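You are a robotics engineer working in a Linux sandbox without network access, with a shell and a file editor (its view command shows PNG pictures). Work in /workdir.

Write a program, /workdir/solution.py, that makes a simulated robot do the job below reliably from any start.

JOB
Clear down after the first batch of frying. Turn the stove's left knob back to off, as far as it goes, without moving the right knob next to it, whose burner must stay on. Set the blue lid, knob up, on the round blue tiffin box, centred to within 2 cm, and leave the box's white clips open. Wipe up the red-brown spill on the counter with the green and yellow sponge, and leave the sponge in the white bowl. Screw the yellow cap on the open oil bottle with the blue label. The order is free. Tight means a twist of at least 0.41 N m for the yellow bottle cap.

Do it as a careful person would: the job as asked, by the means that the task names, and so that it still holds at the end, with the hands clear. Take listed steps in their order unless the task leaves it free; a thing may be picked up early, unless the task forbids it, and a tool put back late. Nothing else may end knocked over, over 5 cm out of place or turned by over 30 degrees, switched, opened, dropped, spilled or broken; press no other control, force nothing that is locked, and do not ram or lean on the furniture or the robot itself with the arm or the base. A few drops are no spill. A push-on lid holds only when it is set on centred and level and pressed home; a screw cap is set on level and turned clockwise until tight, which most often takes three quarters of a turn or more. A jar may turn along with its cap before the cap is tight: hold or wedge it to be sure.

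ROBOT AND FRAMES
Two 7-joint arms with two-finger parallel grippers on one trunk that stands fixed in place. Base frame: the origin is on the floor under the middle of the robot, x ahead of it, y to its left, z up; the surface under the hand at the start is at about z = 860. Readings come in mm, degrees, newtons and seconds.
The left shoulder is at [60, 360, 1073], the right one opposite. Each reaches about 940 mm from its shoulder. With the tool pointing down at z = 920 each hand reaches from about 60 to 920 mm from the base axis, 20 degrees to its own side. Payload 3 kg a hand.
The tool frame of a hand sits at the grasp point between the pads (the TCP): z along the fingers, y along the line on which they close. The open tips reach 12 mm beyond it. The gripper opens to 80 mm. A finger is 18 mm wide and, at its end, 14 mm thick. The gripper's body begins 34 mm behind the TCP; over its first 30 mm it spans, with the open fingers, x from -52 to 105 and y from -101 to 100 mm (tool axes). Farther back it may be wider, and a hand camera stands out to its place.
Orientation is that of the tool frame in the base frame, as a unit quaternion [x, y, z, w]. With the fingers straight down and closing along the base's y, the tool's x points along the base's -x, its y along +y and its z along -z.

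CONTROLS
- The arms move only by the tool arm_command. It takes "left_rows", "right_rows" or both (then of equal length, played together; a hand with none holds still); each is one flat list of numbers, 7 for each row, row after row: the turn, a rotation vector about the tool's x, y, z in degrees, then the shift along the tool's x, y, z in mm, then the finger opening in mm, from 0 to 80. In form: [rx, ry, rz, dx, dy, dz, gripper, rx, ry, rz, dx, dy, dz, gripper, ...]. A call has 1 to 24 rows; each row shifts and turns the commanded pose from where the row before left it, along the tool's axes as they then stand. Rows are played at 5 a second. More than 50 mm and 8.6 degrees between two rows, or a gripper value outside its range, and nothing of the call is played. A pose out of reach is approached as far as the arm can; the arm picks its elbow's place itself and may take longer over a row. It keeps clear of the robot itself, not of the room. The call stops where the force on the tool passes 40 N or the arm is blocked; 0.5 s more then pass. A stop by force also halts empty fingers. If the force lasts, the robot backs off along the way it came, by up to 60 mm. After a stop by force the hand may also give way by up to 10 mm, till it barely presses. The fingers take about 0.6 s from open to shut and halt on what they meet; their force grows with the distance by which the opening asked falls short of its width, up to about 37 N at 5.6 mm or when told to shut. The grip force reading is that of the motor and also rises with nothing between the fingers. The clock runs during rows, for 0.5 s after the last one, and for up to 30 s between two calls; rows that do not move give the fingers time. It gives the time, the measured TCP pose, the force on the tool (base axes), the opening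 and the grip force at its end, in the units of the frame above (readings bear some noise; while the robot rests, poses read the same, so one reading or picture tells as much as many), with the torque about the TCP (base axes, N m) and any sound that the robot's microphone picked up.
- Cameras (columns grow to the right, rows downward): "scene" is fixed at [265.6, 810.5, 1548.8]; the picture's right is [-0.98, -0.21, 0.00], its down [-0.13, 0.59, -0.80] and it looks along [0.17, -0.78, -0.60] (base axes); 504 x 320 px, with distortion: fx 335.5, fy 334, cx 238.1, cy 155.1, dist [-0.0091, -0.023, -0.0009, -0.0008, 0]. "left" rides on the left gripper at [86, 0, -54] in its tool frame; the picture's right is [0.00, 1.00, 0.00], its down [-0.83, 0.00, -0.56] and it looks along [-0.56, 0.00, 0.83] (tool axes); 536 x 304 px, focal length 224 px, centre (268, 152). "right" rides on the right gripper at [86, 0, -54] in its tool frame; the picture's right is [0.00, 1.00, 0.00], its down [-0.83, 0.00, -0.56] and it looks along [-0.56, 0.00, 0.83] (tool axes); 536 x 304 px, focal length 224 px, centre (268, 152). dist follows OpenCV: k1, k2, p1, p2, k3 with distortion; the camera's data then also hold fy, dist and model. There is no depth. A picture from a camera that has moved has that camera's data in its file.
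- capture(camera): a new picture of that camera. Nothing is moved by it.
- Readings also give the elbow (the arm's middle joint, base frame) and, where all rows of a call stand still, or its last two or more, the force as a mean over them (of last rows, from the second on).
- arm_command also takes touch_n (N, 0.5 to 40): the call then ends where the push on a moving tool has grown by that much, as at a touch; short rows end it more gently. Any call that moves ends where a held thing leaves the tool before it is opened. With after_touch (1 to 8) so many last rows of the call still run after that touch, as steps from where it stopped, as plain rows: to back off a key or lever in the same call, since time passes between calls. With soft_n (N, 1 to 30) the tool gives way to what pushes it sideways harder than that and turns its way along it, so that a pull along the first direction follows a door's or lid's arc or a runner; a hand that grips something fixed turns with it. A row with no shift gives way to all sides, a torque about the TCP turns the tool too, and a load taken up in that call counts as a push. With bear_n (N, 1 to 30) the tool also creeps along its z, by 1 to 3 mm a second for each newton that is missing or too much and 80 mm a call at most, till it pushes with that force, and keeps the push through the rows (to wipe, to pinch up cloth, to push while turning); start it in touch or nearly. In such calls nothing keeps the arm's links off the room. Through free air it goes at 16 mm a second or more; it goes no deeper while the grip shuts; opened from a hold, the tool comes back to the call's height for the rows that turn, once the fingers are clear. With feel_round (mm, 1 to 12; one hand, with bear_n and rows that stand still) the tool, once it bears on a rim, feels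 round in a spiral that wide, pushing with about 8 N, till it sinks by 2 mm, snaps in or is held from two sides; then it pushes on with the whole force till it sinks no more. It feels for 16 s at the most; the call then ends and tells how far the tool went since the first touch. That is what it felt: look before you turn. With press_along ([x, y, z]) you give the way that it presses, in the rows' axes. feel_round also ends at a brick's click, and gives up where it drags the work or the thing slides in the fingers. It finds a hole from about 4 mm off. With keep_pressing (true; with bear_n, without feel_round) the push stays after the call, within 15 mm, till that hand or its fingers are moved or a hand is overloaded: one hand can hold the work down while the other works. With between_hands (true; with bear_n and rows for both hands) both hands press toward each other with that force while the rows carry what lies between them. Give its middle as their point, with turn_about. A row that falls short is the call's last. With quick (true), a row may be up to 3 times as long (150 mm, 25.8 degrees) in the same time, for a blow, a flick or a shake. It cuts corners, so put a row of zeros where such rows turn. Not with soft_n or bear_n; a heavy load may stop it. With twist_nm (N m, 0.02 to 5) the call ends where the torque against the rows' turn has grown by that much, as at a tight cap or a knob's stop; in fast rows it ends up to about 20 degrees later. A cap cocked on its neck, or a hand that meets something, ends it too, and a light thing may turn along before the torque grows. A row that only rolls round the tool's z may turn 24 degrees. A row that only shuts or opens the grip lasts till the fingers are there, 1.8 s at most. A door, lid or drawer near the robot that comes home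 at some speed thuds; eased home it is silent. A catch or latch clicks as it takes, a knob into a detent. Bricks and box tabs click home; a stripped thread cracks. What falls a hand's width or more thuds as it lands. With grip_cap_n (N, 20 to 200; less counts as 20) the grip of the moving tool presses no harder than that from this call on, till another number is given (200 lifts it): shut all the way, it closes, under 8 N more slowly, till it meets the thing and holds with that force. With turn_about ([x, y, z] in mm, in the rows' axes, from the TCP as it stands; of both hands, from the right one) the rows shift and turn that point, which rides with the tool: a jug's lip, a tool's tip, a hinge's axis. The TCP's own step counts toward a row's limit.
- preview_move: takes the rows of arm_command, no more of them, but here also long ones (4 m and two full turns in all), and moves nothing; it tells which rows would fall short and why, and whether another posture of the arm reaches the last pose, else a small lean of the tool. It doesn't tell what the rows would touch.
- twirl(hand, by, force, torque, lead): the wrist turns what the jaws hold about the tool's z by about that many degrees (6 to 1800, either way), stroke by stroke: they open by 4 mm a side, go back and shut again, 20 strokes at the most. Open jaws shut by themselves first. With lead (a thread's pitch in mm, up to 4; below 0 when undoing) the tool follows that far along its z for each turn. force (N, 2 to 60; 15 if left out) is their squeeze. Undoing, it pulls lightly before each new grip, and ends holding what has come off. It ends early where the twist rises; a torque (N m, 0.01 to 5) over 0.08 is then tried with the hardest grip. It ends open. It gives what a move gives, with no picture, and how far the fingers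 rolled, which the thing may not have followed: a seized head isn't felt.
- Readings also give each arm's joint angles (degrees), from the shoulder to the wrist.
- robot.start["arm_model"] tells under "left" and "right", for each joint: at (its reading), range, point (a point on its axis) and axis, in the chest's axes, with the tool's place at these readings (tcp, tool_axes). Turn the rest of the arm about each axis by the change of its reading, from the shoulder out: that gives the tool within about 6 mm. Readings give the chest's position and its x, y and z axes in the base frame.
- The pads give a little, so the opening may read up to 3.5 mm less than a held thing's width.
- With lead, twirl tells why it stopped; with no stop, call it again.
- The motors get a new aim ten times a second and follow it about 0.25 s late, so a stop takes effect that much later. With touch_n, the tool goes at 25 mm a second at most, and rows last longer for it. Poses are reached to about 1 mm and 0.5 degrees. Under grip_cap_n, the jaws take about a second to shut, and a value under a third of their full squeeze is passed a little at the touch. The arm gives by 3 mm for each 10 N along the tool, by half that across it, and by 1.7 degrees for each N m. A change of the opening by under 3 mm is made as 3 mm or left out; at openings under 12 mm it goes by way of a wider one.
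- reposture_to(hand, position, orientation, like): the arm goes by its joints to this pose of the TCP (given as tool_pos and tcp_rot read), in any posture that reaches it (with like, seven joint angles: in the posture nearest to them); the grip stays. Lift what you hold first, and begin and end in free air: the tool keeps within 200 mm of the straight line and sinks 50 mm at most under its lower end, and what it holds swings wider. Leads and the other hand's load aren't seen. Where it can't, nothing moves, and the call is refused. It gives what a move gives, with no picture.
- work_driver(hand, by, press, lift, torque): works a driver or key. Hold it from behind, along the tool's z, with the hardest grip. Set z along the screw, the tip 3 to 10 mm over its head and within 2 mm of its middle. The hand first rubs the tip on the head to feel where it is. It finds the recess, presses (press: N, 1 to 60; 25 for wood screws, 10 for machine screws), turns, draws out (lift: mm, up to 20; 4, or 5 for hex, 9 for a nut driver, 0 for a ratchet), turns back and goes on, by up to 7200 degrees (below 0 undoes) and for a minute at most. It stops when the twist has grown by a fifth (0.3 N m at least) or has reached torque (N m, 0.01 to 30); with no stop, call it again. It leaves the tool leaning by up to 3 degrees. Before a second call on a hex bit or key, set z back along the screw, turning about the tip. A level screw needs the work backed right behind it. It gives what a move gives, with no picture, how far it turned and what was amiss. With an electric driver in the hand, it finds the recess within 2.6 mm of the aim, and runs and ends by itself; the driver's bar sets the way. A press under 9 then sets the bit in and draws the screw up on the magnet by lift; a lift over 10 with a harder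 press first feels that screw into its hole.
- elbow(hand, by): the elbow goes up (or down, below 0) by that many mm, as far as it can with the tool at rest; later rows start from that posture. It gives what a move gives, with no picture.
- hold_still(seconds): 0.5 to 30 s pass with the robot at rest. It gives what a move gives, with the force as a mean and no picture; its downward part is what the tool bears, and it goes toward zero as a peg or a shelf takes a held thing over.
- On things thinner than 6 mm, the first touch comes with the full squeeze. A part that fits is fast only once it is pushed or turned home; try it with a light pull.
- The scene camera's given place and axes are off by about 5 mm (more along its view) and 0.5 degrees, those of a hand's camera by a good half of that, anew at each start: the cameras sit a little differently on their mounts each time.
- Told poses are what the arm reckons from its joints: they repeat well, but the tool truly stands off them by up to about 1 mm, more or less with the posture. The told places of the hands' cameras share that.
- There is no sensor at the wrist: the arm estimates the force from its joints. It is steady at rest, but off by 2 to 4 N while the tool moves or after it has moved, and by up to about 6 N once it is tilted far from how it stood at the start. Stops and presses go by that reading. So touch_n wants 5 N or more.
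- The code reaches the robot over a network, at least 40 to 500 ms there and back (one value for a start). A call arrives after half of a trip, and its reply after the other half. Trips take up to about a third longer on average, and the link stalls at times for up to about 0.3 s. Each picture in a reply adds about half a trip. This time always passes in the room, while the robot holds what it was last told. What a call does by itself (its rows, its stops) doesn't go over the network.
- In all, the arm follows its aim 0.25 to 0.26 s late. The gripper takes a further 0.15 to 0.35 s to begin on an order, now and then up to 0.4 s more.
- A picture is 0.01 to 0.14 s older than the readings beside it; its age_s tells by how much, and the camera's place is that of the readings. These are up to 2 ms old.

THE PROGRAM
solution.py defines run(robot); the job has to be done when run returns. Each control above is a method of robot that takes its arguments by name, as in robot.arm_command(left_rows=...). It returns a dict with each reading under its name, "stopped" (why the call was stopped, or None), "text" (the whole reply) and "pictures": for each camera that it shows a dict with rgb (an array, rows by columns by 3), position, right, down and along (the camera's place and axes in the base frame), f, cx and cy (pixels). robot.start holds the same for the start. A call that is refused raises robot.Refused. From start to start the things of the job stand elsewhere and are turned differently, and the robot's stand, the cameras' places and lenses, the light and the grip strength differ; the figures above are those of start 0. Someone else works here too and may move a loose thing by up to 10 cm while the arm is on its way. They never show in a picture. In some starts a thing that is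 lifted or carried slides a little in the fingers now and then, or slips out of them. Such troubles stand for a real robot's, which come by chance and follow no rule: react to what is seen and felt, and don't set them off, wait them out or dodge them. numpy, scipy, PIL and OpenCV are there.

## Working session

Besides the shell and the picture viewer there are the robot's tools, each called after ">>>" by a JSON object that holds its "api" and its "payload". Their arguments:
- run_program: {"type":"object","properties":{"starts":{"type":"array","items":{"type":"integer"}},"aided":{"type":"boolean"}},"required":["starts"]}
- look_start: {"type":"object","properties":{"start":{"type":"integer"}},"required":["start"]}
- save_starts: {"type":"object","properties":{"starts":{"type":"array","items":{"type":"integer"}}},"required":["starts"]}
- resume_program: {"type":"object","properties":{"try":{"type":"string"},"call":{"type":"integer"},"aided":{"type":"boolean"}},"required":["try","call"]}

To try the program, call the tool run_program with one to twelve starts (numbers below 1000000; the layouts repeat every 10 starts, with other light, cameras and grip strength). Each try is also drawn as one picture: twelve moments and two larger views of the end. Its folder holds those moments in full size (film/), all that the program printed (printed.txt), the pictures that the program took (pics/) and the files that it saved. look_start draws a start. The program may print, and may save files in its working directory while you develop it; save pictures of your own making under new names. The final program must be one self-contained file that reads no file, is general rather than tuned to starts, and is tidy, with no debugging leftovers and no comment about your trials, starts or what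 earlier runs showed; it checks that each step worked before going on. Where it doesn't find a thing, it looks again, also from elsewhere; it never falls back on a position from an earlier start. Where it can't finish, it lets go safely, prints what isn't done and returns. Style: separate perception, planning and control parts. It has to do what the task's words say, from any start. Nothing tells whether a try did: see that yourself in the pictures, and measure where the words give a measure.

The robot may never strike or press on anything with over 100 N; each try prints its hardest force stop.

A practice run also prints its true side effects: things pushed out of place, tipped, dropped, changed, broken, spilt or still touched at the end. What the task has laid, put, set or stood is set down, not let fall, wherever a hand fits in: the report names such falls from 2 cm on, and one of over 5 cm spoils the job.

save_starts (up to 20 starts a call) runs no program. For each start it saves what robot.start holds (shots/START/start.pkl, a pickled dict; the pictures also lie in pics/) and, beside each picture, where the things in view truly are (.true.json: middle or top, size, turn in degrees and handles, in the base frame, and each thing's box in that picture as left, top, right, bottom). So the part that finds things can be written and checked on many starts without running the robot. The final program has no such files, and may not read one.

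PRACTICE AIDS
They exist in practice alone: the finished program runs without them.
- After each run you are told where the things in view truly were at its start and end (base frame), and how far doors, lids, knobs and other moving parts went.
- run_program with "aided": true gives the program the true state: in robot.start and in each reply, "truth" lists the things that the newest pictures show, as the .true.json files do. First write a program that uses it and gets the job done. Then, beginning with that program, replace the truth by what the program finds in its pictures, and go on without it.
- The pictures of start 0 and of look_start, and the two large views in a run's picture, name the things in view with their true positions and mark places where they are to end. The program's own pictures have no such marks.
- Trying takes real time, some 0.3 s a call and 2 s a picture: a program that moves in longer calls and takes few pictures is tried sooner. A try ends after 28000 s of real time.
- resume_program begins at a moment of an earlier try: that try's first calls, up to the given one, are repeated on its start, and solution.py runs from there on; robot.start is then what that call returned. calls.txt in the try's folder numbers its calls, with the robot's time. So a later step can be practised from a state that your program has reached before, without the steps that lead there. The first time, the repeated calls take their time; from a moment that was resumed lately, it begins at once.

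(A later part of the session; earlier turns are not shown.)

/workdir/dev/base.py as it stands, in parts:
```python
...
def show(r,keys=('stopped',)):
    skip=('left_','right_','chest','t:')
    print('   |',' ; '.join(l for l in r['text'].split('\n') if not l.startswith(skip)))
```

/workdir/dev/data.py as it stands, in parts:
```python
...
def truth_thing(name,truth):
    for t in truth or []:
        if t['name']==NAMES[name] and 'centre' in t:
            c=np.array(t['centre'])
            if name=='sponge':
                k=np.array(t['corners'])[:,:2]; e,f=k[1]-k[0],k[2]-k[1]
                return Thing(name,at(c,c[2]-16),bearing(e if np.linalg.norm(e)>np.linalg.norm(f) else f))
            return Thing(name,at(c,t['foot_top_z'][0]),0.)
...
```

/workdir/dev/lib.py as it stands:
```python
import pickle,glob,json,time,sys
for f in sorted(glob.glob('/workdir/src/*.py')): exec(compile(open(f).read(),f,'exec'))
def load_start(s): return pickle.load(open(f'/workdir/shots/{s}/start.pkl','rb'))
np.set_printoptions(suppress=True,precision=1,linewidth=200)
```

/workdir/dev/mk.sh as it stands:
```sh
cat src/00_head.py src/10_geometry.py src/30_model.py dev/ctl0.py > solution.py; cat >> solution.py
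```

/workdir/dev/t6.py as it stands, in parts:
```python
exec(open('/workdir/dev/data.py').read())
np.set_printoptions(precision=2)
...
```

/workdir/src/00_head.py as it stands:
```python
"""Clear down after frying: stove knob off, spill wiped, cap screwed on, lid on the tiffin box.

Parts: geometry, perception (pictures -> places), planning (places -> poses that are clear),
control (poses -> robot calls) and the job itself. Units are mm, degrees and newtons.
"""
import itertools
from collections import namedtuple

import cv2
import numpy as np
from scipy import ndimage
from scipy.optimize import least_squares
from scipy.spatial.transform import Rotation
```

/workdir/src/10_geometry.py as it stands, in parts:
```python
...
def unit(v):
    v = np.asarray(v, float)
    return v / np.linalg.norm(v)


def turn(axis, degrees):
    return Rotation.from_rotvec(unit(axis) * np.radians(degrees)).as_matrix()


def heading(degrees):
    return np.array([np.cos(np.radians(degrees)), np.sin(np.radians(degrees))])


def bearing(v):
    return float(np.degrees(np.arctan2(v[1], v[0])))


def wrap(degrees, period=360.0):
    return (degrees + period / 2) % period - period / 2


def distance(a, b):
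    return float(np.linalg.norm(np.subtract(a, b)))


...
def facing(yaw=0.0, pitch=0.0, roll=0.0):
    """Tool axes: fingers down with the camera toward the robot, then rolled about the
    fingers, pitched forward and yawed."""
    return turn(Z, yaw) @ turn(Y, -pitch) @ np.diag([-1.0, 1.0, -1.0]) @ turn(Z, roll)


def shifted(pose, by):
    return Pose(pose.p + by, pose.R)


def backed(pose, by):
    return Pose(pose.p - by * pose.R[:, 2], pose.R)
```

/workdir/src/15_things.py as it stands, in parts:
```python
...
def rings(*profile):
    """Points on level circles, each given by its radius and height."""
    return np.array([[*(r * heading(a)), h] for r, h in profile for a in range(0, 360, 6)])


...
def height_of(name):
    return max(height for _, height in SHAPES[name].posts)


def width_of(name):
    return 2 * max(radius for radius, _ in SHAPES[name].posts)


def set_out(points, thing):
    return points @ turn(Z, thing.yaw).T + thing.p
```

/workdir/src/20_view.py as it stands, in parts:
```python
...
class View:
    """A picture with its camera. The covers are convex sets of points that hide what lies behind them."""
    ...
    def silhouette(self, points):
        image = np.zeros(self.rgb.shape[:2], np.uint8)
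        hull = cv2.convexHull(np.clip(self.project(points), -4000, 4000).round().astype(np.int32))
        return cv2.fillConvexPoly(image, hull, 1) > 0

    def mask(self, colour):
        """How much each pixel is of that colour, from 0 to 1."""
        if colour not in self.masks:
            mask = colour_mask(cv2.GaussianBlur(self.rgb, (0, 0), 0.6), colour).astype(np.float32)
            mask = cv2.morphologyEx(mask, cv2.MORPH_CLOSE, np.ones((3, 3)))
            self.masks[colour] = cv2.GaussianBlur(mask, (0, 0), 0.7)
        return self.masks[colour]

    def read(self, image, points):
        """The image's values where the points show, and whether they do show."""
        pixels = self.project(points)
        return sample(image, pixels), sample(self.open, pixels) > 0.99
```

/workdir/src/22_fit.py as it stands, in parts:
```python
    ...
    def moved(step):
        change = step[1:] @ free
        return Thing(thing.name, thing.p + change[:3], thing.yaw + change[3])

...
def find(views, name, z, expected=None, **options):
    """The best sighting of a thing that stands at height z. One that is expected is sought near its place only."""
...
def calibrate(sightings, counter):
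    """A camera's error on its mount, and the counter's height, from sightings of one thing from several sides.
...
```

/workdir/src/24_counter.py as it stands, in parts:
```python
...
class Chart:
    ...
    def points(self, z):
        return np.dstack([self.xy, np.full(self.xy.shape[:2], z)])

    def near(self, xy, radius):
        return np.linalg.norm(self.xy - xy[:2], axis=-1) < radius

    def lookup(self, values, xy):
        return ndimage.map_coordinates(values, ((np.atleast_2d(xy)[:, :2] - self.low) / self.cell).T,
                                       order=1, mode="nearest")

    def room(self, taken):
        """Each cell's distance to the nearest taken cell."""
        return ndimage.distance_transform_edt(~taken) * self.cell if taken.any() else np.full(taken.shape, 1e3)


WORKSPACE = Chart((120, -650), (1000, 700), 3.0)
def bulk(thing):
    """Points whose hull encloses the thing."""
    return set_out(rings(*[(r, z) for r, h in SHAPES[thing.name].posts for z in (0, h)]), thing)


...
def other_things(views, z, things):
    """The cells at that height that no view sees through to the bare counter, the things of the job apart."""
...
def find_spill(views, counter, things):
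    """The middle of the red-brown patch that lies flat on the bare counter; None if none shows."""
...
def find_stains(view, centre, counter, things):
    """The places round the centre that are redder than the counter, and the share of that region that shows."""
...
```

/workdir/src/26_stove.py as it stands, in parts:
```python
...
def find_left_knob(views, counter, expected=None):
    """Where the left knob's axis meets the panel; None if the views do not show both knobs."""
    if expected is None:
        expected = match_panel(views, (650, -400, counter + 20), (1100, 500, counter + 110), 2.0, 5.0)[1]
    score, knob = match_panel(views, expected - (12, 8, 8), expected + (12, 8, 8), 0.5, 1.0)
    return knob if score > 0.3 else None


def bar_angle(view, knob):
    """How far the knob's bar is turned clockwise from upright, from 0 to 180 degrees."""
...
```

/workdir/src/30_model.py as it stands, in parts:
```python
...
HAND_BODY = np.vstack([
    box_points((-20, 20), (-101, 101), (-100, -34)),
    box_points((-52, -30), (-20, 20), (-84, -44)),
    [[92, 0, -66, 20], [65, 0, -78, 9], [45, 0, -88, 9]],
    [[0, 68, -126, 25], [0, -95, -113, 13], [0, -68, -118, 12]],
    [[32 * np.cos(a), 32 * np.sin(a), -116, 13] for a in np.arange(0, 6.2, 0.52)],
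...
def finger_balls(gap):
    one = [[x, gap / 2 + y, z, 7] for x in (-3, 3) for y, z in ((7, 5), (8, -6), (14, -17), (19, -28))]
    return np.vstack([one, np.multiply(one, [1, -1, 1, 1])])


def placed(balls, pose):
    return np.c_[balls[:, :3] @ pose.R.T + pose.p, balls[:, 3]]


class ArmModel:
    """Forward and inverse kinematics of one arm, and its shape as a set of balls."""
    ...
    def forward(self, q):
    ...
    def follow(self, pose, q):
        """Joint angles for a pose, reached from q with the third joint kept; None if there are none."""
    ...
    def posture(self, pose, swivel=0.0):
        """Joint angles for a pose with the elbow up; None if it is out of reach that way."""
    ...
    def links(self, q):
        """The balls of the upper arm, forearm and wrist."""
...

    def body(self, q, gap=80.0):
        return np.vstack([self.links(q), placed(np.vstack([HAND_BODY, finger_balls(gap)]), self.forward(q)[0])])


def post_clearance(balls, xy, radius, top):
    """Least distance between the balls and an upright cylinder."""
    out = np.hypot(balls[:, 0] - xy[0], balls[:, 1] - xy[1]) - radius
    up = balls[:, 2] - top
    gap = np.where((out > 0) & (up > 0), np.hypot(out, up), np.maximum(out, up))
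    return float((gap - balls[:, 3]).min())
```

View /workdir/dev/a.png

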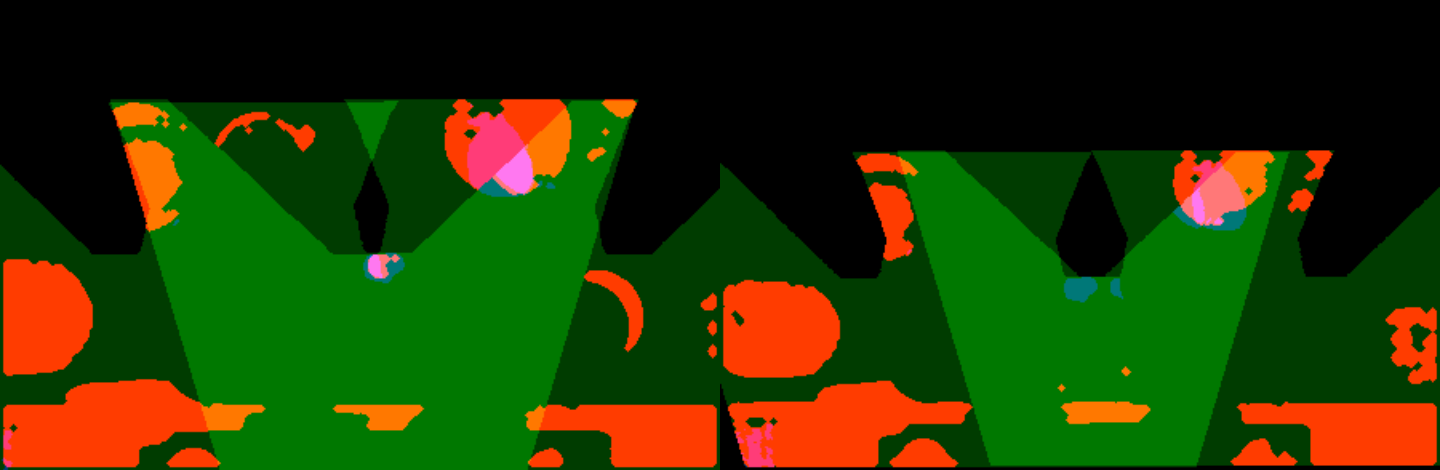

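```bash
cd /workdir && python - <<'E'
s=open('src/30_model.py').read()
s=s.replace('''def placed(balls, pose):''','''def finger_hulls(gap):
    one = np.array([[x, gap / 2 + y, z] for x in (-10, 10) for y, z in ((0, 13), (15, 13), (5, -34), (30, -34))])
    return [one, one * [1, -1, 1]]


def placed(balls, pose):''')
s=s[:s.index('    def body(self')]+'''    def trace(self, poses, swivel):
        """Joint angles for each of several poses that follow one another; None if one is out of reach."""
        joints = [self.posture(poses[0], swivel)]
        for pose in poses[1:]:
            if joints[-1] is not None:
                joints.append(self.follow(pose, joints[-1]))
        return None if joints[-1] is None else joints


'''+s[s.index('def post_clearance'):]
open('src/30_model.py','w').write(s.rstrip('\n')+'\n\n\n')
E
cat > src/35_planner.py <<'E'
# ======================================================================================
# Planning: poses for each part of the job
# ======================================================================================

Plan = namedtuple("Plan", "poses joints merit")
Load = namedtuple("Load", "name offset points")
Grip = namedtuple("Grip", "height wide shut least_gap")

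CRUISE = 265.0          # Height of the TCP over the counter at which a hand clears everything.
HOVER = 80.0            # How far before a grasp the last look is taken.
LEAST_CLEARANCE, AMPLE_CLEARANCE = 5.0, 28.0
CLUTTER_HEIGHT, CLUTTER_FRINGE = 100.0, 45.0
LID_SEAT, CAP_SEAT, NECK_TOP, SPONGE_SEAT = 81.0, 193.0, 202.5, 19.0
GRIPS = {"lid": Grip(32.0, 60.0, 0.0, 22.0), "cap": Grip(14.5, 56.0, 0.0, 27.0), "sponge": Grip(23.0, 80.0, 36.0, 25.0)}
KNOB_FINGER_EDGE = np.array([-9.0, -47.0, 12.0])


class Scene:
    """What is known of the room."""

    def __init__(self, counter):
        self.counter = counter
        self.things = {}
        self.ground = np.empty((0, 2))
        self.spill = None
        self.knob = None
        self.bare_room = self.clutter_room = WORKSPACE.room(np.zeros(WORKSPACE.xy.shape[:2], bool))

    def note(self, thing):
        self.things[thing.name] = thing
        self.ground = np.vstack([self.ground, bulk(thing)[::5, :2]])

    def levels(self, name):
        """The heights at which a thing may stand."""
        return [self.counter] + [self.counter + LID_SEAT] * (name == "lid")


def held_as(thing, pose):
    return Load(thing.name, (thing.p - pose.p) @ pose.R, (bulk(thing) - pose.p) @ pose.R)


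def load_pose(load, p, R):
    """The pose of the hand that brings the foot of its load to p."""
    return Pose(p - R @ load.offset, R)


def yawed(R, steps=10):
    return [turn(Z, yaw) @ R for yaw in range(0, 360, steps)]


def knob_pose(knob, R, ahead, right, up):
    """The pose that brings the leading edge of the right finger to that place, counted from the bar's front."""
    return Pose(knob + (ahead - BAR_STANDOFF, -right, up) - R @ KNOB_FINGER_EDGE, R)


class Planner:
    def __init__(self, scene):
        self.scene = scene

    def overhead(self, pose, extra=0.0):
        return Pose(at(pose.p, max(pose.p[2], self.scene.counter + CRUISE + extra)), pose.R)

    def clearance(self, balls, ignore=()):
        return min((post_clearance(balls, thing.p, radius, thing.p[2] + height)
                    for thing in self.scene.things.values() if thing.name not in ignore
                    for radius, height in SHAPES[thing.name].posts), default=np.inf)

    def clutter_clearance(self, balls):
        """Like clearance, for other things, of which neither the edge nor the height is known well."""
        beside = WORKSPACE.lookup(self.scene.clutter_room, balls) - CLUTTER_FRINGE
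        return float((np.maximum(beside, balls[:, 2] - self.scene.counter - CLUTTER_HEIGHT) - balls[:, 3]).min())

    def merit(self, body, fingers, ignore):
        everything = np.vstack([body, fingers])
        clear = min(self.clearance(everything, ignore), 2 * ((body[:, 2] - body[:, 3]).min() - self.scene.counter))
        if clear < LEAST_CLEARANCE:
            return -np.inf
        return min(clear, AMPLE_CLEARANCE) + 0.3 * min(self.clutter_clearance(everything) - 10, 0)

    def choose(self, arm, options, ignore=(), gap=80.0, swivels=(0, -15, 15, -30, 30, -50, 50)):
        """The best plan among options (penalty, poses): within reach, clear of things, and easy on the wrist."""
        fingers, ranked, best = finger_balls(gap), [], None
        for penalty, poses in options:
            hands, tips = (np.vstack([placed(balls, pose) for pose in poses]) for balls in (HAND_BODY, fingers))
            ranked.append((self.merit(hands, tips, ignore) - penalty, penalty, poses, hands, tips))
        ranked.sort(key=lambda entry: -entry[0])
        for bound, penalty, poses, hands, tips in ranked:
            for rank, swivel in enumerate(swivels):
                if bound - rank <= (best.merit if best else -np.inf):
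                    break
                joints = arm.model.trace(poses, swivel)
                if joints is None:
                    continue
                strain = max(abs(q[6] - arm.model.limits[6].mean()) for q in joints) - 100
                merit = self.merit(np.vstack([hands, *map(arm.model.links, joints)]), tips, ignore) \
                    - penalty - rank - 0.15 * max(strain, 0)
                if merit > (best.merit if best else -np.inf):
                    best = Plan(poses, joints, merit)
        return best

    def choose_loaded(self, arm, options, ignore=()):
        """Like choose, for a hand that carries something and so keeps its elbow much as it is."""
        options = [(penalty + Rotation.from_matrix(arm.pose.R.T @ poses[0].R).magnitude(), poses)
                   for penalty, poses in options]
        return self.choose(arm, options, ignore, GRIPS[arm.load.name].wide, (arm.joints[2],))

    def reach(self, arm, pose):
        return self.choose(arm, [(0, [pose])])

    def lookout(self, arm, x=370.0, outward=310.0, height=430.0, yaw=0.0):
        """A pose from which the hand's camera overlooks the counter. The first one is the arm's resting place."""
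        side = np.sign(arm.model.shoulder[1])
        return self.reach(arm, Pose(np.array([x, side * outward, self.scene.counter + height]), facing(yaw, -12)))

    def views_round(self, arm, thing):
        """Poses that show a thing from several sides, slants and heights."""
        sights = [(yaw, 0, CRUISE - 10) for yaw in (0, 270, 180, 90)] + [(0, 25, 290), (180, 25, 290), (0, -25, 290), (0, 0, 400)]
        poses = [backed(Pose(thing.p, facing(yaw, pitch)), back) for yaw, pitch, back in sights]
        return sorted(filter(None, (self.reach(arm, pose) for pose in poses)), key=lambda plan: -plan.joints[0][6])

    def carry(self, arm, pose, joints):
        """The way to a pose for a hand with a load, as low as the things on the counter allow."""
        start, load = arm.pose, np.c_[arm.load.points[::3], np.zeros(len(arm.load.points[::3]))]
        count = 2 + int(max(distance(start.p[:2], pose.p[:2]) / 25, np.abs(joints - arm.joints).max() / 7))
        postures = [arm.joints + t * (joints - arm.joints) for t in np.linspace(0, 1, count)]
        reached = [arm.model.forward(q)[0] for q in postures]
        axes = [start.R] + [r.R for r in reached[1:-1]] + [pose.R]
        for z in np.arange(min(start.p[2], pose.p[2]), self.scene.counter + CRUISE + 60, 20):
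            way = [Pose(at(p, z), R) for p, R in zip(np.linspace(start.p, pose.p, count), axes)]
            balls = np.vstack([np.vstack([placed(np.vstack([HAND_BODY, load]), step),
                                          arm.model.links(q) + np.r_[step.p - r.p, 0]])
                               for step, q, r in zip(way, postures, reached)])
            if min(self.clearance(balls), self.clutter_clearance(balls) + 20) > 20:
                break
        return way + [pose]

    def grasp(self, arm, thing, upright):
        """From above: overhead, hovering and round the thing."""
        grip = GRIPS[thing.name]
        yaws = (thing.yaw, thing.yaw + 180) if thing.name == "sponge" else range(0, 360, 10)
        options = []
        for yaw, pitch in itertools.product(yaws, (0,) if upright else (0, 10, -10, 20, -20, 25, -25)):
            R = facing(yaw, pitch)
            pose = backed(Pose(thing.p + (grip.height - 4 + 0.08 * abs(pitch)) * Z, R), 4)
            hover = backed(pose, HOVER)
            options.append((0.5 * abs(pitch) + abs(wrap(yaw)) / 90, [self.overhead(hover), hover, pose]))
        return self.choose(arm, options, (thing.name,), grip.wide)

    def put(self, arm, foot, ignore=(), hover=40.0, looking=False):
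        """To set the load down at foot, from above; overhead first if the hand is to look at the place."""
        options = []
        for R in yawed(arm.pose.R):
            pose = load_pose(arm.load, foot, R)
            options.append((0, [self.overhead(pose)] * looking + [shifted(pose, hover * Z), pose]))
        return self.choose_loaded(arm, options, ignore)

    def put_aside(self, arm, taker):
        """To set the load on a bare spot among the things of the job, where the taker can grasp it upright."""
        scene, name, best = self.scene, arm.load.name, None
        radius = width_of(name) / 2
        ground = cv2.convexHull(scene.ground.astype(np.float32))
        spots = [at(xy, scene.counter) for xy in WORKSPACE.xy[::7, ::7][scene.bare_room[::7, ::7] > radius + 12]
                 if cv2.pointPolygonTest(ground, tuple(xy), True) > radius]
        spots = [spot for spot in spots if self.clearance(np.array([[*spot, radius]])) > 25
                 and self.clearance(np.array([[*(spot + 60 * Z), 60]])) > 25]
        for spot in sorted(spots, key=lambda spot: distance(spot[:2], arm.pose.p[:2]))[:60]:
            plan = self.put(arm, spot)
            again = plan and self.grasp(taker, Thing(name, spot, bearing(plan.poses[-1].R[:, 0])), True)
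            if again and (not best or min(plan.merit, again.merit) > best.merit):
                best = plan._replace(merit=min(plan.merit, again.merit))
                if best.merit > AMPLE_CLEARANCE - 9:
                    break
        return best

    def rubbing(self, stains, load, R):
        """Poses that press the sponge on the middle of the stains and rub outward till all are covered."""
        axes = np.array([unit(R[:2, 0]), unit(R[:2, 1])])
        low, high = (stains @ axes.T).min(0), (stains @ axes.T).max(0)
        sweep = np.maximum((high - low) / 2 - (45, 30) + 18, 18)
        laps = [np.zeros(2)] + [size * sweep * np.clip(1.3 * heading(a), -1, 1)
                                for size in (0.35, 0.7, 1, 1) for a in range(0, 360, 45)] + [np.zeros(2)]
        return [load_pose(load, at(((low + high) / 2 + lap) @ axes, self.scene.counter), R) for lap in laps]

    def wipe(self, arm, stains):
        """Overhead, hovering over the stains and at the corners of the rubbing; the empty hand is tried as if loaded."""
        load = arm.load or Load("sponge", GRIPS["sponge"].height * Z, None)
        options = []
        for R in yawed(facing()):
            poses = self.rubbing(stains, load, R)
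            spill_over = np.maximum(np.ptp(stains @ R[:2, :2], axis=0) - (90, 60), 0).sum()
            options.append((0.2 * spill_over, [shifted(poses[0], 45 * Z), *poses[-8:-1:2]]))
        return self.choose_loaded(arm, options) if arm.load else self.choose(arm, options, ("sponge",), 40, (0,))

    def hold_bottle(self, arm, bottle):
        """From the arm's own side, nearly level and with the camera on top."""
        inward = -90 * np.sign(arm.model.shoulder[1])
        options = []
        for off in range(-45, 46, 5):
            pose = backed(Pose(bottle.p + 103 * Z, facing(inward + off, 85, 180)), 6)
            before = backed(pose, 100)
            options.append((abs(off) / 15, [self.overhead(before, 60), before, backed(pose, 58), pose]))
        return self.choose(arm, options, ("bottle",))

    def knob(self, arm, knob):
        """Overhead, before the panel, and at the ends of the finger's way round the bar."""
        options = []
        for yaw, pitch in itertools.product((0, -4, 5, 10), (42, 46, 38)):
            R = facing(yaw, pitch)
            before = knob_pose(knob, R, -95, 10, 50)
            way = [knob_pose(knob, R, *place) for place in ((-40, 0, 10), (4, -27, 10), (4, 16, -3))]
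            options.append((abs(yaw) / 2 + abs(pitch - 42), [self.overhead(before, -20), before, *way]))
        return self.choose(arm, options, swivels=(-15, -5, -25, 5, 20))


E
cat > src/40_control.py <<'E'
# ======================================================================================
# Control
# ======================================================================================

class Trouble(Exception):
    """A step did not go as planned."""


class Link:
    """The robot and its latest readings."""

    def __init__(self, robot):
        self.robot, self.readings = robot, robot.start

    def call(self, control, **arguments):
        try:
            self.readings = getattr(self.robot, control)(**arguments)
        except self.robot.Refused as refusal:
            raise Trouble(f"{control} was refused: {refusal}") from refusal
        return self.readings

    def picture(self, camera):
        return self.robot.capture(camera=camera)["pictures"][camera]


class Arm:
    ROWS_PER_CALL, TURN_PER_ROW = 24, 8.0

    def __init__(self, link, hand):
        self.link, self.hand = link, hand
        self.model = ArmModel(link.robot.start, hand)
        self.aim, self.opening = self.pose, 80.0
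        self.mount = np.zeros(6)
        self.load = None
        self.way_out = None

    def reading(self, name):
        return self.link.readings[f"{self.hand}_{name}"]

    @property
    def pose(self):
        return Pose(np.array(self.reading("tool_pos"), float), Rotation.from_quat(self.reading("tcp_rot")).as_matrix())

    @property
    def joints(self):
        return np.array(self.reading("joint angles"), float)

    @property
    def gap(self):
        return self.reading("finger_gap")

    def holds(self, name):
        return GRIPS[name].least_gap < self.gap < 50 and self.reading("finger_force") > 2.5

    def view(self, of_load=False):
        covers = finger_hulls(self.gap) + ([self.load.points * (1.05, 1.05, 1)] if self.load and not of_load else [])
        pose = self.pose
        return View(self.link.picture(self.hand), self.mount, [cover @ pose.R.T + pose.p for cover in covers])

    def rows_through(self, poses, step):
        """Rows from the commanded pose through these, each with the pose that it leads to."""
        now, rows = self.aim, []
        for pose in poses:
            spin = Rotation.from_matrix(now.R.T @ pose.R).as_rotvec(degrees=True)
            count = max(1, int(np.ceil(max(distance(pose.p, now.p) / step, np.linalg.norm(spin) / self.TURN_PER_ROW))))
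            shift, rotation = (pose.p - now.p) / count, Rotation.from_rotvec(spin / count, degrees=True).as_matrix()
            for _ in range(count):
                row = [*(spin / count), *(shift @ now.R), self.opening]
                now = Pose(now.p + shift, now.R @ rotation)
                rows.append((row, now))
        return rows

    def play(self, poses, step, **options):
        """Goes through the poses; tells whether it was stopped on the way."""
        rows = self.rows_through(poses, step)
        for first in range(0, len(rows), self.ROWS_PER_CALL):
            batch = rows[first:first + self.ROWS_PER_CALL]
            reply = self.link.call("arm_command", **options,
                                   **{f"{self.hand}_rows": [float(value) for row, _ in batch for value in row]})
            self.aim = batch[-1][1]
            astray = distance(self.aim.p, self.pose.p) > (15 if "bear_n" in options else 8)
            if reply["stopped"] or astray:
                break
        if reply["stopped"] or "bear_n" in options or distance(self.aim.p, self.pose.p) > 2:
            self.aim = self.pose
        if self.load and not self.holds(self.load.name):
            name, self.load = self.load.name, None
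            raise Trouble(f"the {name} slipped out of the {self.hand} hand")
        return bool(reply["stopped"]) or astray

    def move(self, *poses, step=None, **options):
        """Goes through the poses in free air."""
        if self.play(poses, step or (25 if self.load else 40), **options) and distance(self.pose.p, poses[-1].p) > 8:
            raise Trouble(f"the {self.hand} hand was stopped short: {self.link.readings['stopped'] or 'out of reach'}")

    def settle(self, pose, step=20):
        """Goes to a pose and takes out what error is left."""
        self.move(pose, step=step)
        if distance(self.pose.p, pose.p) > 0.9:
            self.aim = self.pose
            self.move(pose)

    def touch(self, pose, step, force=6.0):
        """Goes toward a pose until it meets something; tells whether it did."""
        return self.play([pose], step, touch_n=force)

    def stay(self, rows, **options):
        return self.play([self.aim] * rows, 1.0, **options)

    def grip(self, opening, most=200.0):
        self.opening = opening
        self.stay(1, grip_cap_n=most)

    def release(self, opening):
        self.load = None
        self.grip(opening)

    def travel(self, pose, joints):
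        """Goes by the joints to a pose high over the counter, in the planned posture."""
        self.link.call("reposture_to", hand=self.hand, position=pose.p.tolist(), like=joints.tolist(),
                       orientation=Rotation.from_matrix(pose.R).as_quat().tolist())
        arrived = distance(self.pose.p, pose.p) < 8
        self.aim = pose if arrived else self.pose
        if not arrived:
            raise Trouble(f"the {self.hand} hand did not get to where it was sent")

    def twirl(self, degrees, lead, torque):
        """Turns what is between the fingers. Gives how far they rolled and whether the torque was reached."""
        self.load = None
        text = self.link.call("twirl", hand=self.hand, by=degrees, force=20, lead=lead, torque=torque)["text"]
        self.aim, self.opening = self.pose, float(np.clip(self.gap, 0, 80))
        rolled = re.search(r"fingers rolled: (-?[\d.]+)", text)
        return abs(float(rolled.group(1))) if rolled else 0.0, "rose to the torque" in text


E
cat > src/50_job.py <<'E'
# ======================================================================================
# The job: looking, fetching and setting down
# ======================================================================================

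COUNTER_HEIGHT = 860.0
# Further places to look from: ahead, out to the arm's side, height over the counter, and yaw.
LOOKOUTS = [(330, 60, 340, 0), (580, 240, 340, 0), (330, 470, 340, 0), (520, 20, 340, 40), (420, 200, 340, -40)]


class Worker:
    def __init__(self, robot):
        link = Link(robot)
        self.arms = [Arm(link, hand) for hand in HANDS]
        self.scene = Scene(COUNTER_HEIGHT)
        self.planner = Planner(self.scene)

    def other(self, arm):
        return self.arms[1 - self.arms.index(arm)]

    def nearer_arm(self, p):
        return min(self.arms, key=lambda arm: distance(arm.model.shoulder, p))

    def rise(self, arm):
        if arm.way_out:
            pose, arm.way_out = arm.way_out, None
            arm.move(pose, step=15)
        if self.planner.overhead(arm.pose).p[2] > arm.pose.p[2] + 35:
            arm.move(self.planner.overhead(arm.aim))

    def go(self, arm, plan):
        """Brings the hand to the first pose of a plan."""
        if plan is None:
            raise Trouble(f"the {arm.hand} hand has no clear way there")
        pose, joints = plan.poses[0], plan.joints[0]
        if arm.load:
            arm.move(*self.planner.carry(arm, pose, joints))
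        elif distance(arm.pose.p, pose.p) > 3 or np.abs(arm.joints - joints).max() > 4:
            self.rise(arm)
            arm.travel(pose, joints)

    def rest(self, arm):
        self.go(arm, self.planner.lookout(arm))

    def recognise(self, views, wanted=(), **options):
        """Notes the things that the views show. Gives the sightings of the wanted ones."""
        held = [arm.load.name for arm in self.arms if arm.load]
        sightings = {}
        for name in SHAPES:
            known = self.scene.things.get(name)
            if name in held or not (known or name in wanted):
                continue
            found = [find(views, name, z, known and known._replace(p=at(known.p, z)), **(options if name in wanted else {}))
                     for z in self.scene.levels(name)]
            best = max(filter(None, found), key=lambda sighting: sighting.support, default=None)
            if best and name in wanted:
                sightings[name] = best
            if best and (name in wanted or best.support > 0.7 and distance(best.thing.p, known.p) > 15):
                self.scene.note(best.thing)
        return sightings

    def look(self, arm, name):
        return self.recognise([arm.view()], [name], least_shown=0.25 if arm.load else 0.45).get(name)

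    def survey(self):
        """Looks over the whole counter from both resting places. Gives the views."""
        scene = self.scene
        for arm in self.arms:
            self.rest(arm)
        views = [arm.view() for arm in self.arms]
        self.recognise(views, SHAPES)
        things = list(scene.things.values())
        scene.bare_room = WORKSPACE.room(other_things(views, scene.counter, things))
        scene.clutter_room = WORKSPACE.room(other_things(views, scene.counter + CLUTTER_HEIGHT - 15, things))
        return views

    def search(self, detect, what):
        """Looks from place after place until detect finds what it is after in the views taken so far."""
        views = self.survey()
        for lookout, arm in itertools.product(LOOKOUTS, self.arms):
            found = detect(views)
            if found is not None:
                return found
            plan = self.planner.lookout(arm, *lookout)
            if plan and not arm.load:
                self.go(arm, plan)
                views.append(arm.view())
                self.rest(arm)
        raise Trouble(f"the {what} is not to be seen")

    def locate(self, name, afresh=False):
        if afresh:
            self.scene.things.pop(name, None)
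        if name not in self.scene.things:
            self.search(lambda views: self.recognise(views[-2:], [name]).get(name), name)
        return self.scene.things[name]

    def calibrate_cameras(self):
        """Each hand looks at a round thing from several sides, which tells how its camera sits on its mount."""
        self.survey()
        for arm in self.arms:
            for _ in range(3):
                thing = min(map(self.locate, ("lid", "bowl")), key=lambda thing: distance(thing.p, arm.model.shoulder))
                sightings = []
                for plan in self.planner.views_round(arm, thing):
                    self.go(arm, plan)
                    sightings += filter(None, [find([arm.view()], thing.name, thing.p[2], thing, any_height=True)])
                self.rest(arm)
                mount, counter, misfit = calibrate(sightings, self.scene.counter) if len(sightings) > 3 else (0, 0, np.inf)
                if misfit < 1.0:
                    arm.mount, self.scene.counter = mount, counter
                    break
                self.locate(thing.name, afresh=True)
        self.scene.things.clear()

    def approach(self, arm, name, plan_for):
        """Follows a plan for a thing up to its last pose but one, looking at each and planning anew if the thing
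        has been moved. Gives the last pose, set right by the last look; None if there is no plan."""
        for _ in range(5):
            thing = self.locate(name)
            plan = plan_for(thing)
            if plan is None:
                return None
            self.go(arm, plan)
            seen, shift = None, np.zeros(3)
            for index, pose in enumerate(plan.poses[:-1]):
                if index:
                    arm.settle(shifted(pose, shift), step=25)
                if index == 1:
                    arm.way_out = None if arm.load else arm.aim
                seen = self.look(arm, name)
                if seen:
                    shift = seen.thing.p - thing.p
                    if np.linalg.norm(shift) > 12 or abs(wrap(seen.thing.yaw - thing.yaw, 180)) > 10:
                        break
            else:
                if seen:
                    return shifted(plan.poses[-1], shift)
            self.rise(arm)
            if not seen:
                self.locate(name, afresh=True)
        raise Trouble(f"the {name} could not be closed in on")

    def pick(self, arm, name, upright):
        """Grasps a thing and lifts it a little; False if this hand has no clear grasp on it."""
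        grip = GRIPS[name]
        arm.opening = grip.wide
        pose = self.approach(arm, name, lambda thing: self.planner.grasp(arm, thing, upright))
        if pose is None:
            return False
        thing = self.scene.things[name]
        arm.settle(backed(pose, height_of(name) - grip.height + 25))
        if arm.touch(pose, 4.0, force=10) and distance(arm.pose.p, pose.p) > 5:
            raise Trouble(f"the fingers met something before they were round the {name}")
        arm.grip(grip.shut, most=200 if name == "lid" else 25)
        if not arm.holds(name):
            raise Trouble(f"the fingers closed without the {name}")
        load = held_as(self.scene.things.pop(name), arm.pose)
        arm.load, arm.way_out = load._replace(offset=load.offset * (1, 0, 1)), None
        arm.move(backed(arm.aim, 45), step=12)
        return thing is not None

    def fetch(self, arm, name, upright=True):
        """Gets a thing into this hand, by way of a better spot if it is out of reach or too close to another."""
        if arm.load and arm.load.name == name:
            return
        holder = next((a for a in self.arms if a.load and a.load.name == name), None)
        if not holder:
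            if self.pick(arm, name, upright):
                return
            for helper in (arm, self.other(arm)):
                self.rest(self.other(helper))
                if self.pick(helper, name, upright=False):
                    holder = helper
                    break
            else:
                raise Trouble(f"neither hand has a clear grasp on the {name}")
        self.put_aside(holder, arm)
        if holder is not arm:
            self.rest(holder)
        if not self.pick(arm, name, upright):
            raise Trouble(f"the {arm.hand} hand has no clear grasp on the {name}")

    def check_load(self, arm):
        """Measures where the load sits in the fingers by now; tells whether it looks as it should."""
        pose, load = arm.pose, arm.load
        expected = Thing(load.name, pose.p + pose.R @ load.offset, 0.0)
        seen = fit(arm.view(of_load=True), expected, any_height=True, least_shown=0.3)
        if seen:
            load = held_as(seen.thing, pose)
            arm.load = load._replace(offset=load.offset * (1, 0, 1))
        return seen is not None

    def lower(self, arm, pose):
        """Lowers the load until it bears. Gives how far above the pose that was; None if it met nothing."""
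        arm.settle(shifted(pose, 14 * Z), step=15)
        return arm.pose.p[2] - pose.p[2] if arm.touch(shifted(pose, -10 * Z), 1.5) else None

    def let_go(self, arm):
        """Opens the fingers round the load, notes where it stands and backs out."""
        pose, load = arm.pose, arm.load
        self.scene.things[load.name] = Thing(load.name, pose.p + pose.R @ load.offset, bearing(pose.R[:, 0]))
        arm.release(min(GRIPS[load.name].wide, 72))
        arm.move(backed(arm.aim, 60), step=15)

    def put_aside(self, arm, taker):
        plan = self.planner.put_aside(arm, taker)
        self.go(arm, plan)
        self.lower(arm, plan.poses[-1])
        name = arm.load.name
        self.let_go(arm)
        self.scene.things[name].p[2] = self.scene.counter

    def make_safe(self):
        """After trouble: sets down what is held, lets go of the rest and brings both hands clear."""
        for arm in sorted(self.arms, key=lambda arm: -arm.pose.p[2]):
            with contextlib.suppress(Trouble):
                if not arm.load:
                    arm.release(80 if arm.gap > 50 else 60)
                self.rise(arm) if arm.load else self.rest(arm)
        for arm in self.arms:
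            with contextlib.suppress(Trouble):
                if arm.load:
                    self.put_aside(arm, arm)
                self.rest(arm)


E
cat > src/60_steps.py <<'E'
# ======================================================================================
# The job: its steps
# ======================================================================================

CAP_TORQUE, CAP_LEAD = 0.65, 3.5


def find_knob(worker, arm):
    """Looks along the back of the counter for the stove's panel. Gives the views that show it."""
    scene, views = worker.scene, []
    for x, y in ((690, 200), (690, 40), (620, -100), (740, 120), (600, 330)):
        plan = worker.planner.reach(arm, Pose(np.array([x, y, scene.counter + CRUISE]), facing(0, 25)))
        if plan:
            worker.go(arm, plan)
            views.append(arm.view())
            scene.knob = find_left_knob(views[-3:], scene.counter) if len(views) > 1 else None
            if scene.knob is not None:
                return views[-3:]
    raise Trouble("the stove's knobs are not to be seen")


def sweep_bar(arm, knob, R):
    """Feels for the front of the bar, then pushes its upper end over and down with a fingertip.
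    Tells whether the knob came up against its stop."""
    def place(ahead, right, up):
        return knob_pose(knob, R, ahead, right, up)

    arm.settle(place(-14, 0, 0), step=12)
    if not arm.touch(place(10, 0, 0), 0.6):
        return False
    front = arm.pose.p[0] - place(0, 0, 0).p[0]
    arm.move(place(front - 5, 0, 0), step=5)
    arm.settle(place(front - 5, -27, 10), step=8)
    arm.settle(place(front + 3.5, -27, 10), step=3)
    arm.move(place(front + 3.5, 15, 10), step=2.5)
    stopped = arm.touch(place(front + 3.5, 15, -8), 0.8, force=11)
    arm.move(shifted(arm.aim, 4 * Z), place(front - 15, 15, 10), step=4)
    return stopped


def turn_knob_off(worker):
    scene, arm = worker.scene, worker.arms[0]
    worker.survey()
    arm.grip(80)
    views = find_knob(worker, arm)
    plan = worker.planner.knob(arm, scene.knob)
    worker.go(arm, plan)
    before = plan.poses[1]
    arm.move(before, step=25)
    arm.way_out, at_stop = before, False
    for attempt in range(4):
        view = arm.view()
        knob = find_left_knob([views[0], views[-1], view, view], scene.counter, scene.knob)
        if knob is None:
            raise Trouble("the knobs do not show from close by")
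        scene.knob = knob
        short = wrap(BAR_AT_OFF - bar_angle(view, knob), 180)
        if at_stop and abs(short) < 8:
            return
        if attempt < 3:
            at_stop = sweep_bar(arm, knob, before.R)
            arm.move(before, step=15)
    raise Trouble("the knob's bar does not point to off")


def stains_in(worker, view):
    scene = worker.scene
    return find_stains(view, scene.spill, scene.counter, scene.things.values())


def wipe_spill(worker):
    scene, planner = worker.scene, worker.planner
    if scene.spill is None:
        scene.spill = worker.search(lambda views: find_spill(views, scene.counter, scene.things.values()), "spill")
    stains = max((stains_in(worker, view) for view in worker.survey()), key=lambda seen: seen[1])[0]
    if len(stains) < 100:
        stains = scene.spill + 35 * np.array([heading(a) for a in range(0, 360, 30)])
    plans = [planner.wipe(arm, stains) for arm in worker.arms]
    arm = worker.arms[0 if plans[0] and (not plans[1] or plans[0].merit > plans[1].merit - 15) else 1]
    worker.fetch(arm, "sponge")
    for _ in range(5):
        worker.recognise([worker.other(arm).view()])
        plan = planner.wipe(arm, stains)
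        worker.go(arm, plan)
        middle, *laps = planner.rubbing(stains, arm.load, plan.poses[0].R)
        if worker.lower(arm, middle) is None:
            raise Trouble("the sponge did not meet the counter")
        arm.stay(12, bear_n=8)
        depth = arm.pose.p[2] - middle.p[2]
        for lap in np.array_split(np.arange(len(laps)), 4):
            arm.play([Pose(at(laps[i].p, arm.aim.p[2]), laps[i].R) for i in lap], 10, bear_n=8)
        if depth < -14:
            raise Trouble("the sponge has slid up in the fingers")
        above = planner.overhead(load_pose(arm.load, at(scene.spill, scene.counter), middle.R), 15)
        arm.move(shifted(middle, 45 * Z), Pose(at(middle.p, above.p[2]), middle.R), shifted(above, -25 * above.R[:, 0]))
        stains, shown = stains_in(worker, arm.view())
        if len(stains) < 12 and shown > 0.6:
            return
        if len(stains) < 12:
            stains = max((stains_in(worker, view) for view in worker.survey()), key=lambda seen: seen[1])[0]
        if len(stains) < 12:
            return
    raise Trouble("stains are left on the counter")


def stow_sponge(worker):
    scene, planner = worker.scene, worker.planner
    if not any(arm.load for arm in worker.arms):
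        worker.survey()
    arm = worker.nearer_arm(worker.locate("bowl").p)
    worker.fetch(arm, "sponge")
    pose = worker.approach(arm, "bowl", lambda bowl: planner.put(
        arm, bowl.p + SPONGE_SEAT * Z, ("bowl",), hover=80, looking=True))
    if pose is None:
        raise Trouble("there is no clear way into the bowl")
    bowl = scene.things["bowl"]
    arm.move(shifted(pose, 25 * Z), step=15)
    if arm.touch(pose, 2.5) and arm.pose.p[2] > pose.p[2] + 14:
        raise Trouble("the sponge met something above its place in the bowl")
    worker.let_go(arm)
    del scene.things["sponge"]
    arm.move(shifted(arm.aim, 80 * Z))
    if not lies_in_bowl(arm.view(), bowl):
        raise Trouble("the sponge is not in the bowl")


def seat_cap(worker, arm, bottle):
    """Sets the held cap on the neck, feeling round for it if it lands on the rim."""
    for radius in (6, 9, 12):
        worker.check_load(arm)
        seated = load_pose(arm.load, bottle.p + CAP_SEAT * Z, arm.aim.R)
        arm.settle(shifted(seated, 22 * Z), step=10)
        if arm.touch(shifted(seated, -8 * Z), 1.0):
            if arm.pose.p[2] > seated.p[2] + 4.5:
                arm.stay(4, bear_n=10, feel_round=radius)
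            if arm.pose.p[2] < seated.p[2] + 4.5:
                return
        arm.move(Pose(at(arm.aim.p, seated.p[2] + 40), arm.aim.R), step=8)
    raise Trouble("the cap does not go onto the neck")


def screw_cap_on(worker):
    scene, planner = worker.scene, worker.planner
    worker.survey()
    holder, arm = worker.arms
    if planner.hold_bottle(holder, worker.locate("bottle")) is None:
        holder, arm = arm, holder
    worker.fetch(arm, "cap")
    bottle = worker.locate("bottle")
    waiting = bottle.p + (0, 150 * np.sign(arm.model.shoulder[1]), 0)
    worker.go(arm, planner.put(arm, at(waiting, bottle.p[2] + NECK_TOP), hover=50))
    holder.opening = 80
    pose = worker.approach(holder, "bottle", lambda bottle: planner.hold_bottle(holder, bottle))
    if pose is None:
        raise Trouble("there is no clear way to hold the bottle")
    bottle = scene.things["bottle"]
    holder.move(pose, step=8)
    holder.grip(0, most=25)
    if not 50 < holder.gap < 76:
        raise Trouble("the fingers closed without the bottle")
    worker.go(arm, planner.put(arm, bottle.p + NECK_TOP * Z, ("bottle",), hover=40))
    seat_cap(worker, arm, bottle)
    cap = arm.pose.p + arm.pose.R @ arm.load.offset
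    arm.release(48)
    arm.settle(Pose(cap + GRIPS["cap"].height * Z, arm.aim.R), step=3)
    total, tight = 0.0, False
    for _ in range(3):
        rolled, tight = arm.twirl(720, CAP_LEAD, CAP_TORQUE)
        total += rolled
        if tight:
            break
    arm.grip(60)
    arm.move(shifted(arm.aim, 60 * Z), step=15)
    holder.grip(80)
    if not tight or total < 180:
        raise Trouble("the cap did not screw down")
    scene.things.pop("cap", None)


def close_box(worker):
    scene, planner = worker.scene, worker.planner
    worker.survey()
    arm = worker.nearer_arm(worker.locate("box").p)
    worker.fetch(arm, "lid", upright=False)
    for attempt in range(3):
        if worker.approach(arm, "box", lambda box: planner.put(
                arm, box.p + LID_SEAT * Z, ("box",), hover=110, looking=True)) is None:
            raise Trouble("there is no clear way onto the box")
        box = scene.things["box"]
        worker.check_load(arm)
        high = worker.lower(arm, load_pose(arm.load, box.p + LID_SEAT * Z, arm.aim.R))
        if high is not None and (high < 3.5 or attempt == 2):
            break
        worker.rise(arm)
    else:
        raise Trouble("the lid did not meet the box")
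    worker.let_go(arm)
    arm.move(shifted(arm.aim, 50 * Z))
    seen = worker.look(arm, "lid")
    if not seen or distance(seen.thing.p, box.p + LID_SEAT * Z) > 8:
        raise Trouble("the lid does not sit in the middle of the box")


STEPS = [("calibrate the hand cameras", Worker.calibrate_cameras),
         ("turn the left knob off", turn_knob_off),
         ("wipe up the spill", wipe_spill),
         ("leave the sponge in the bowl", stow_sponge),
         ("screw the cap on the oil bottle", screw_cap_on),
         ("set the lid on the box", close_box)]


def run(robot):
    worker = Worker(robot)
    for what, step in STEPS:
        for _ in range(4):
            try:
                step(worker)
            except Trouble as trouble:
                print(f"Trying to {what}: {trouble}.")
                worker.make_safe()
            else:
                print(f"Done: {what}.")
                break
        else:
            print(f"NOT DONE: {what}.")
    worker.make_safe()
E
python - <<'E'
s=open('/workdir/src/00_head.py').read()
s=s.replace("import itertools\n","import contextlib\nimport itertools\nimport re\n")
open('/workdir/src/00_head.py','w').write(s)
s=open('/workdir/src/24_counter.py').read()
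s+='''def lies_in_bowl(view, bowl):
    """Whether a view from above shows the sponge, and shows it within the bowl's rim."""
    sponge = view.mask("sponge") * view.open
    rim, round_rim = (view.silhouette(set_out(rings((radius, height_of("bowl"))), bowl)) for radius in (75, 100))
    return sponge[rim].mean() > 0.12 and sponge[round_rim & ~rim].sum() < 0.1 * sponge[rim].sum()


'''
open('/workdir/src/24_counter.py','w').write(s)
E
cat > dev/fake.py <<'E'
exec(open('/workdir/dev/data.py').read())
LAY={0:(0,(325,308),(626,216),(319,7),(406,-117),(385,-388)),1:(50,(320,211),(570,243),(318,76),(314,-173),(396,-414)),2:(100,(455,273),(762,283),(387,59),(436,-71),(345,-338)),3:(100,(386,390),(730,315),(362,72),(412,-147),(410,-331)),4:(0,(349,285),(568,132),(275,72),(454,-218),(397,-372)),5:(50,(309,357),(668,266),(365,98),(314,-169),(400,-380)),6:(100,(314,291),(515,253),(320,96),(475,-112),(380,-330)),7:(100,(385,274),(599,272),(311,110),(358,-104),(318,-315)),8:(100,(401,318),(658,301),(306,165),(400,-71),(380,-330)),9:(100,(441,279),(428,489),(364,93),(451,-49),(330,-183))}
class FA:
    def __init__(s,h): s.hand=h; s.model=ArmModel(load_start(0),h); s.load=None
def world(l):
    off,lid,box,sp,bo,bw=LAY[l]; sc=Scene(860.); yaw=0
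    for f in glob.glob(f'shots/*{l}/pics/*.true.json'):
        T=truth_thing('sponge',json.load(open(f))['things'])
        if T: yaw=T.yaw
    for n,p in (('lid',lid),('box',box),('sponge',sp),('bottle',bo),('bowl',bw),('cap',(320,-130+off))): sc.note(Thing(n,at(p,860),yaw if n=='sponge' else 0.))
    sc.clutter_room=WORKSPACE.room(WORKSPACE.near(np.array([685,-240+off]),95)); sc.bare_room=sc.clutter_room
    sc.knob=np.array([944,5+off,906.]); sc.spill=np.array([498,-21.+off]); return sc
def desc(p):
    if not p: return 'None'
    R=p.poses[-1].R; return 'm%.0f yaw%.0f tilt%.0f J3=%.0f J4=%.0f J7=%.0f'%(p.merit,wrap(bearing(R[:,1])-90),np.degrees(np.arccos(-R[2,2])),*p.joints[-1][[2,3,6]])
def grab(a,sc,n,p):
    a.pose=backed(p.poses[-1],45); a.joints=p.joints[-1]; a.load=held_as(sc.things.pop(n),p.poses[-1])
def arrive(a,P,p):
    w=P.carry(a,p.poses[0],p.joints[0]); a.pose=p.poses[0]; a.joints=p.joints[0]; return 'z%.0f'%w[0].p[2]
def drop(a,sc,p):
    q=p.poses[-1]; n=a.load.name; sc.things[n]=Thing(n,q.p+q.R@a.load.offset,bearing(q.R[:,0])); a.load=None; return sc.things[n].p[:2].round()
if __name__=='__main__':
  L,R=FA('left'),FA('right')
  for l in map(int,sys.argv[1:] or range(10)):
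    t=time.time(); sc=world(l); P=Planner(sc); T=sc.things; L.load=R.load=None
    print(f'L{l} cal',len(P.views_round(L,T['lid'])),len(P.views_round(R,T['bowl'])),'| knob',desc(P.knob(L,sc.knob)))
    st=sc.spill+np.array([heading(a)*(27,38) for a in range(0,360,30)])
    g=P.grasp(L,T['sponge'],True); print('  sponge',desc(g),'| wipe R',desc(P.wipe(R,st)),end=' ')
    if g:
        grab(L,sc,'sponge',g); w=P.wipe(L,st); print('L',desc(w),arrive(L,P,w),end=' ')
        a=P.put_aside(L,R); print('| aside',a and (round(a.merit),arrive(L,P,a),drop(L,sc,a)),end=' ')
        g=P.grasp(R,T['sponge'],True); grab(R,sc,'sponge',g); b=P.put(R,T['bowl'].p+19*Z,('bowl',),80,True); print('| bowl',desc(b),arrive(R,P,b)); R.load=None
    g=P.grasp(R,T['cap'],True); print('  cap',desc(g),end=' ')
    if not g:
        g=P.grasp(R,T['cap'],False); print('->',desc(g),end=' '); grab(R,sc,'cap',g); a=P.put_aside(R,R); print(round(a.merit),arrive(R,P,a),drop(R,sc,a),end=' '); g=P.grasp(R,T['cap'],True)
    grab(R,sc,'cap',g); w=P.put(R,T['bottle'].p+(0,-150,202),hover=50); arrive(R,P,w); print('| hold',desc(P.hold_bottle(L,T['bottle'])),'| screw',desc(P.put(R,T['bottle'].p+202*Z,('bottle',),40))); R.load=None
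    g=P.grasp(L,T['lid'],False); print('  lid',desc(g),end=' '); grab(L,sc,'lid',g); b=P.put(L,T['box'].p+81*Z,('box',),110,True); print('->',desc(b),b and arrive(L,P,b),'%.0fs'%(time.time()-t))
E
timeout 560 python dev/fake.py
```

```text
L0 cal 7 7 | knob m27 yaw0 tilt42 J3=-15 J4=42 J7=36
  sponge m16 yaw-167 tilt0 J3=0 J4=149 J7=-113 | wipe R None L m9 yaw-90 tilt0 J3=0 J4=126 J7=-49 z1068 | aside (25, 'z923', array([540.,   1.])) Traceback (most recent call last):
  File "/workdir/dev/fake.py", line 32, in <module>
    g=P.grasp(R,T['sponge'],True); grab(R,sc,'sponge',g); b=P.put(R,T['bowl'].p+19*Z,('bowl',),80,True); print('| bowl',desc(b),arrive(R,P,b)); R.load=None
                                                                                                                                ~~~~~~^^^^^^^
  File "/workdir/dev/fake.py", line 19, in arrive
    w=P.carry(a,p.poses[0],p.joints[0]); a.pose=p.poses[0]; a.joints=p.joints[0]; return 'z%.0f'%w[0].p[2]
                ^^^^^^^
AttributeError: 'NoneType' object has no attribute 'poses'
```

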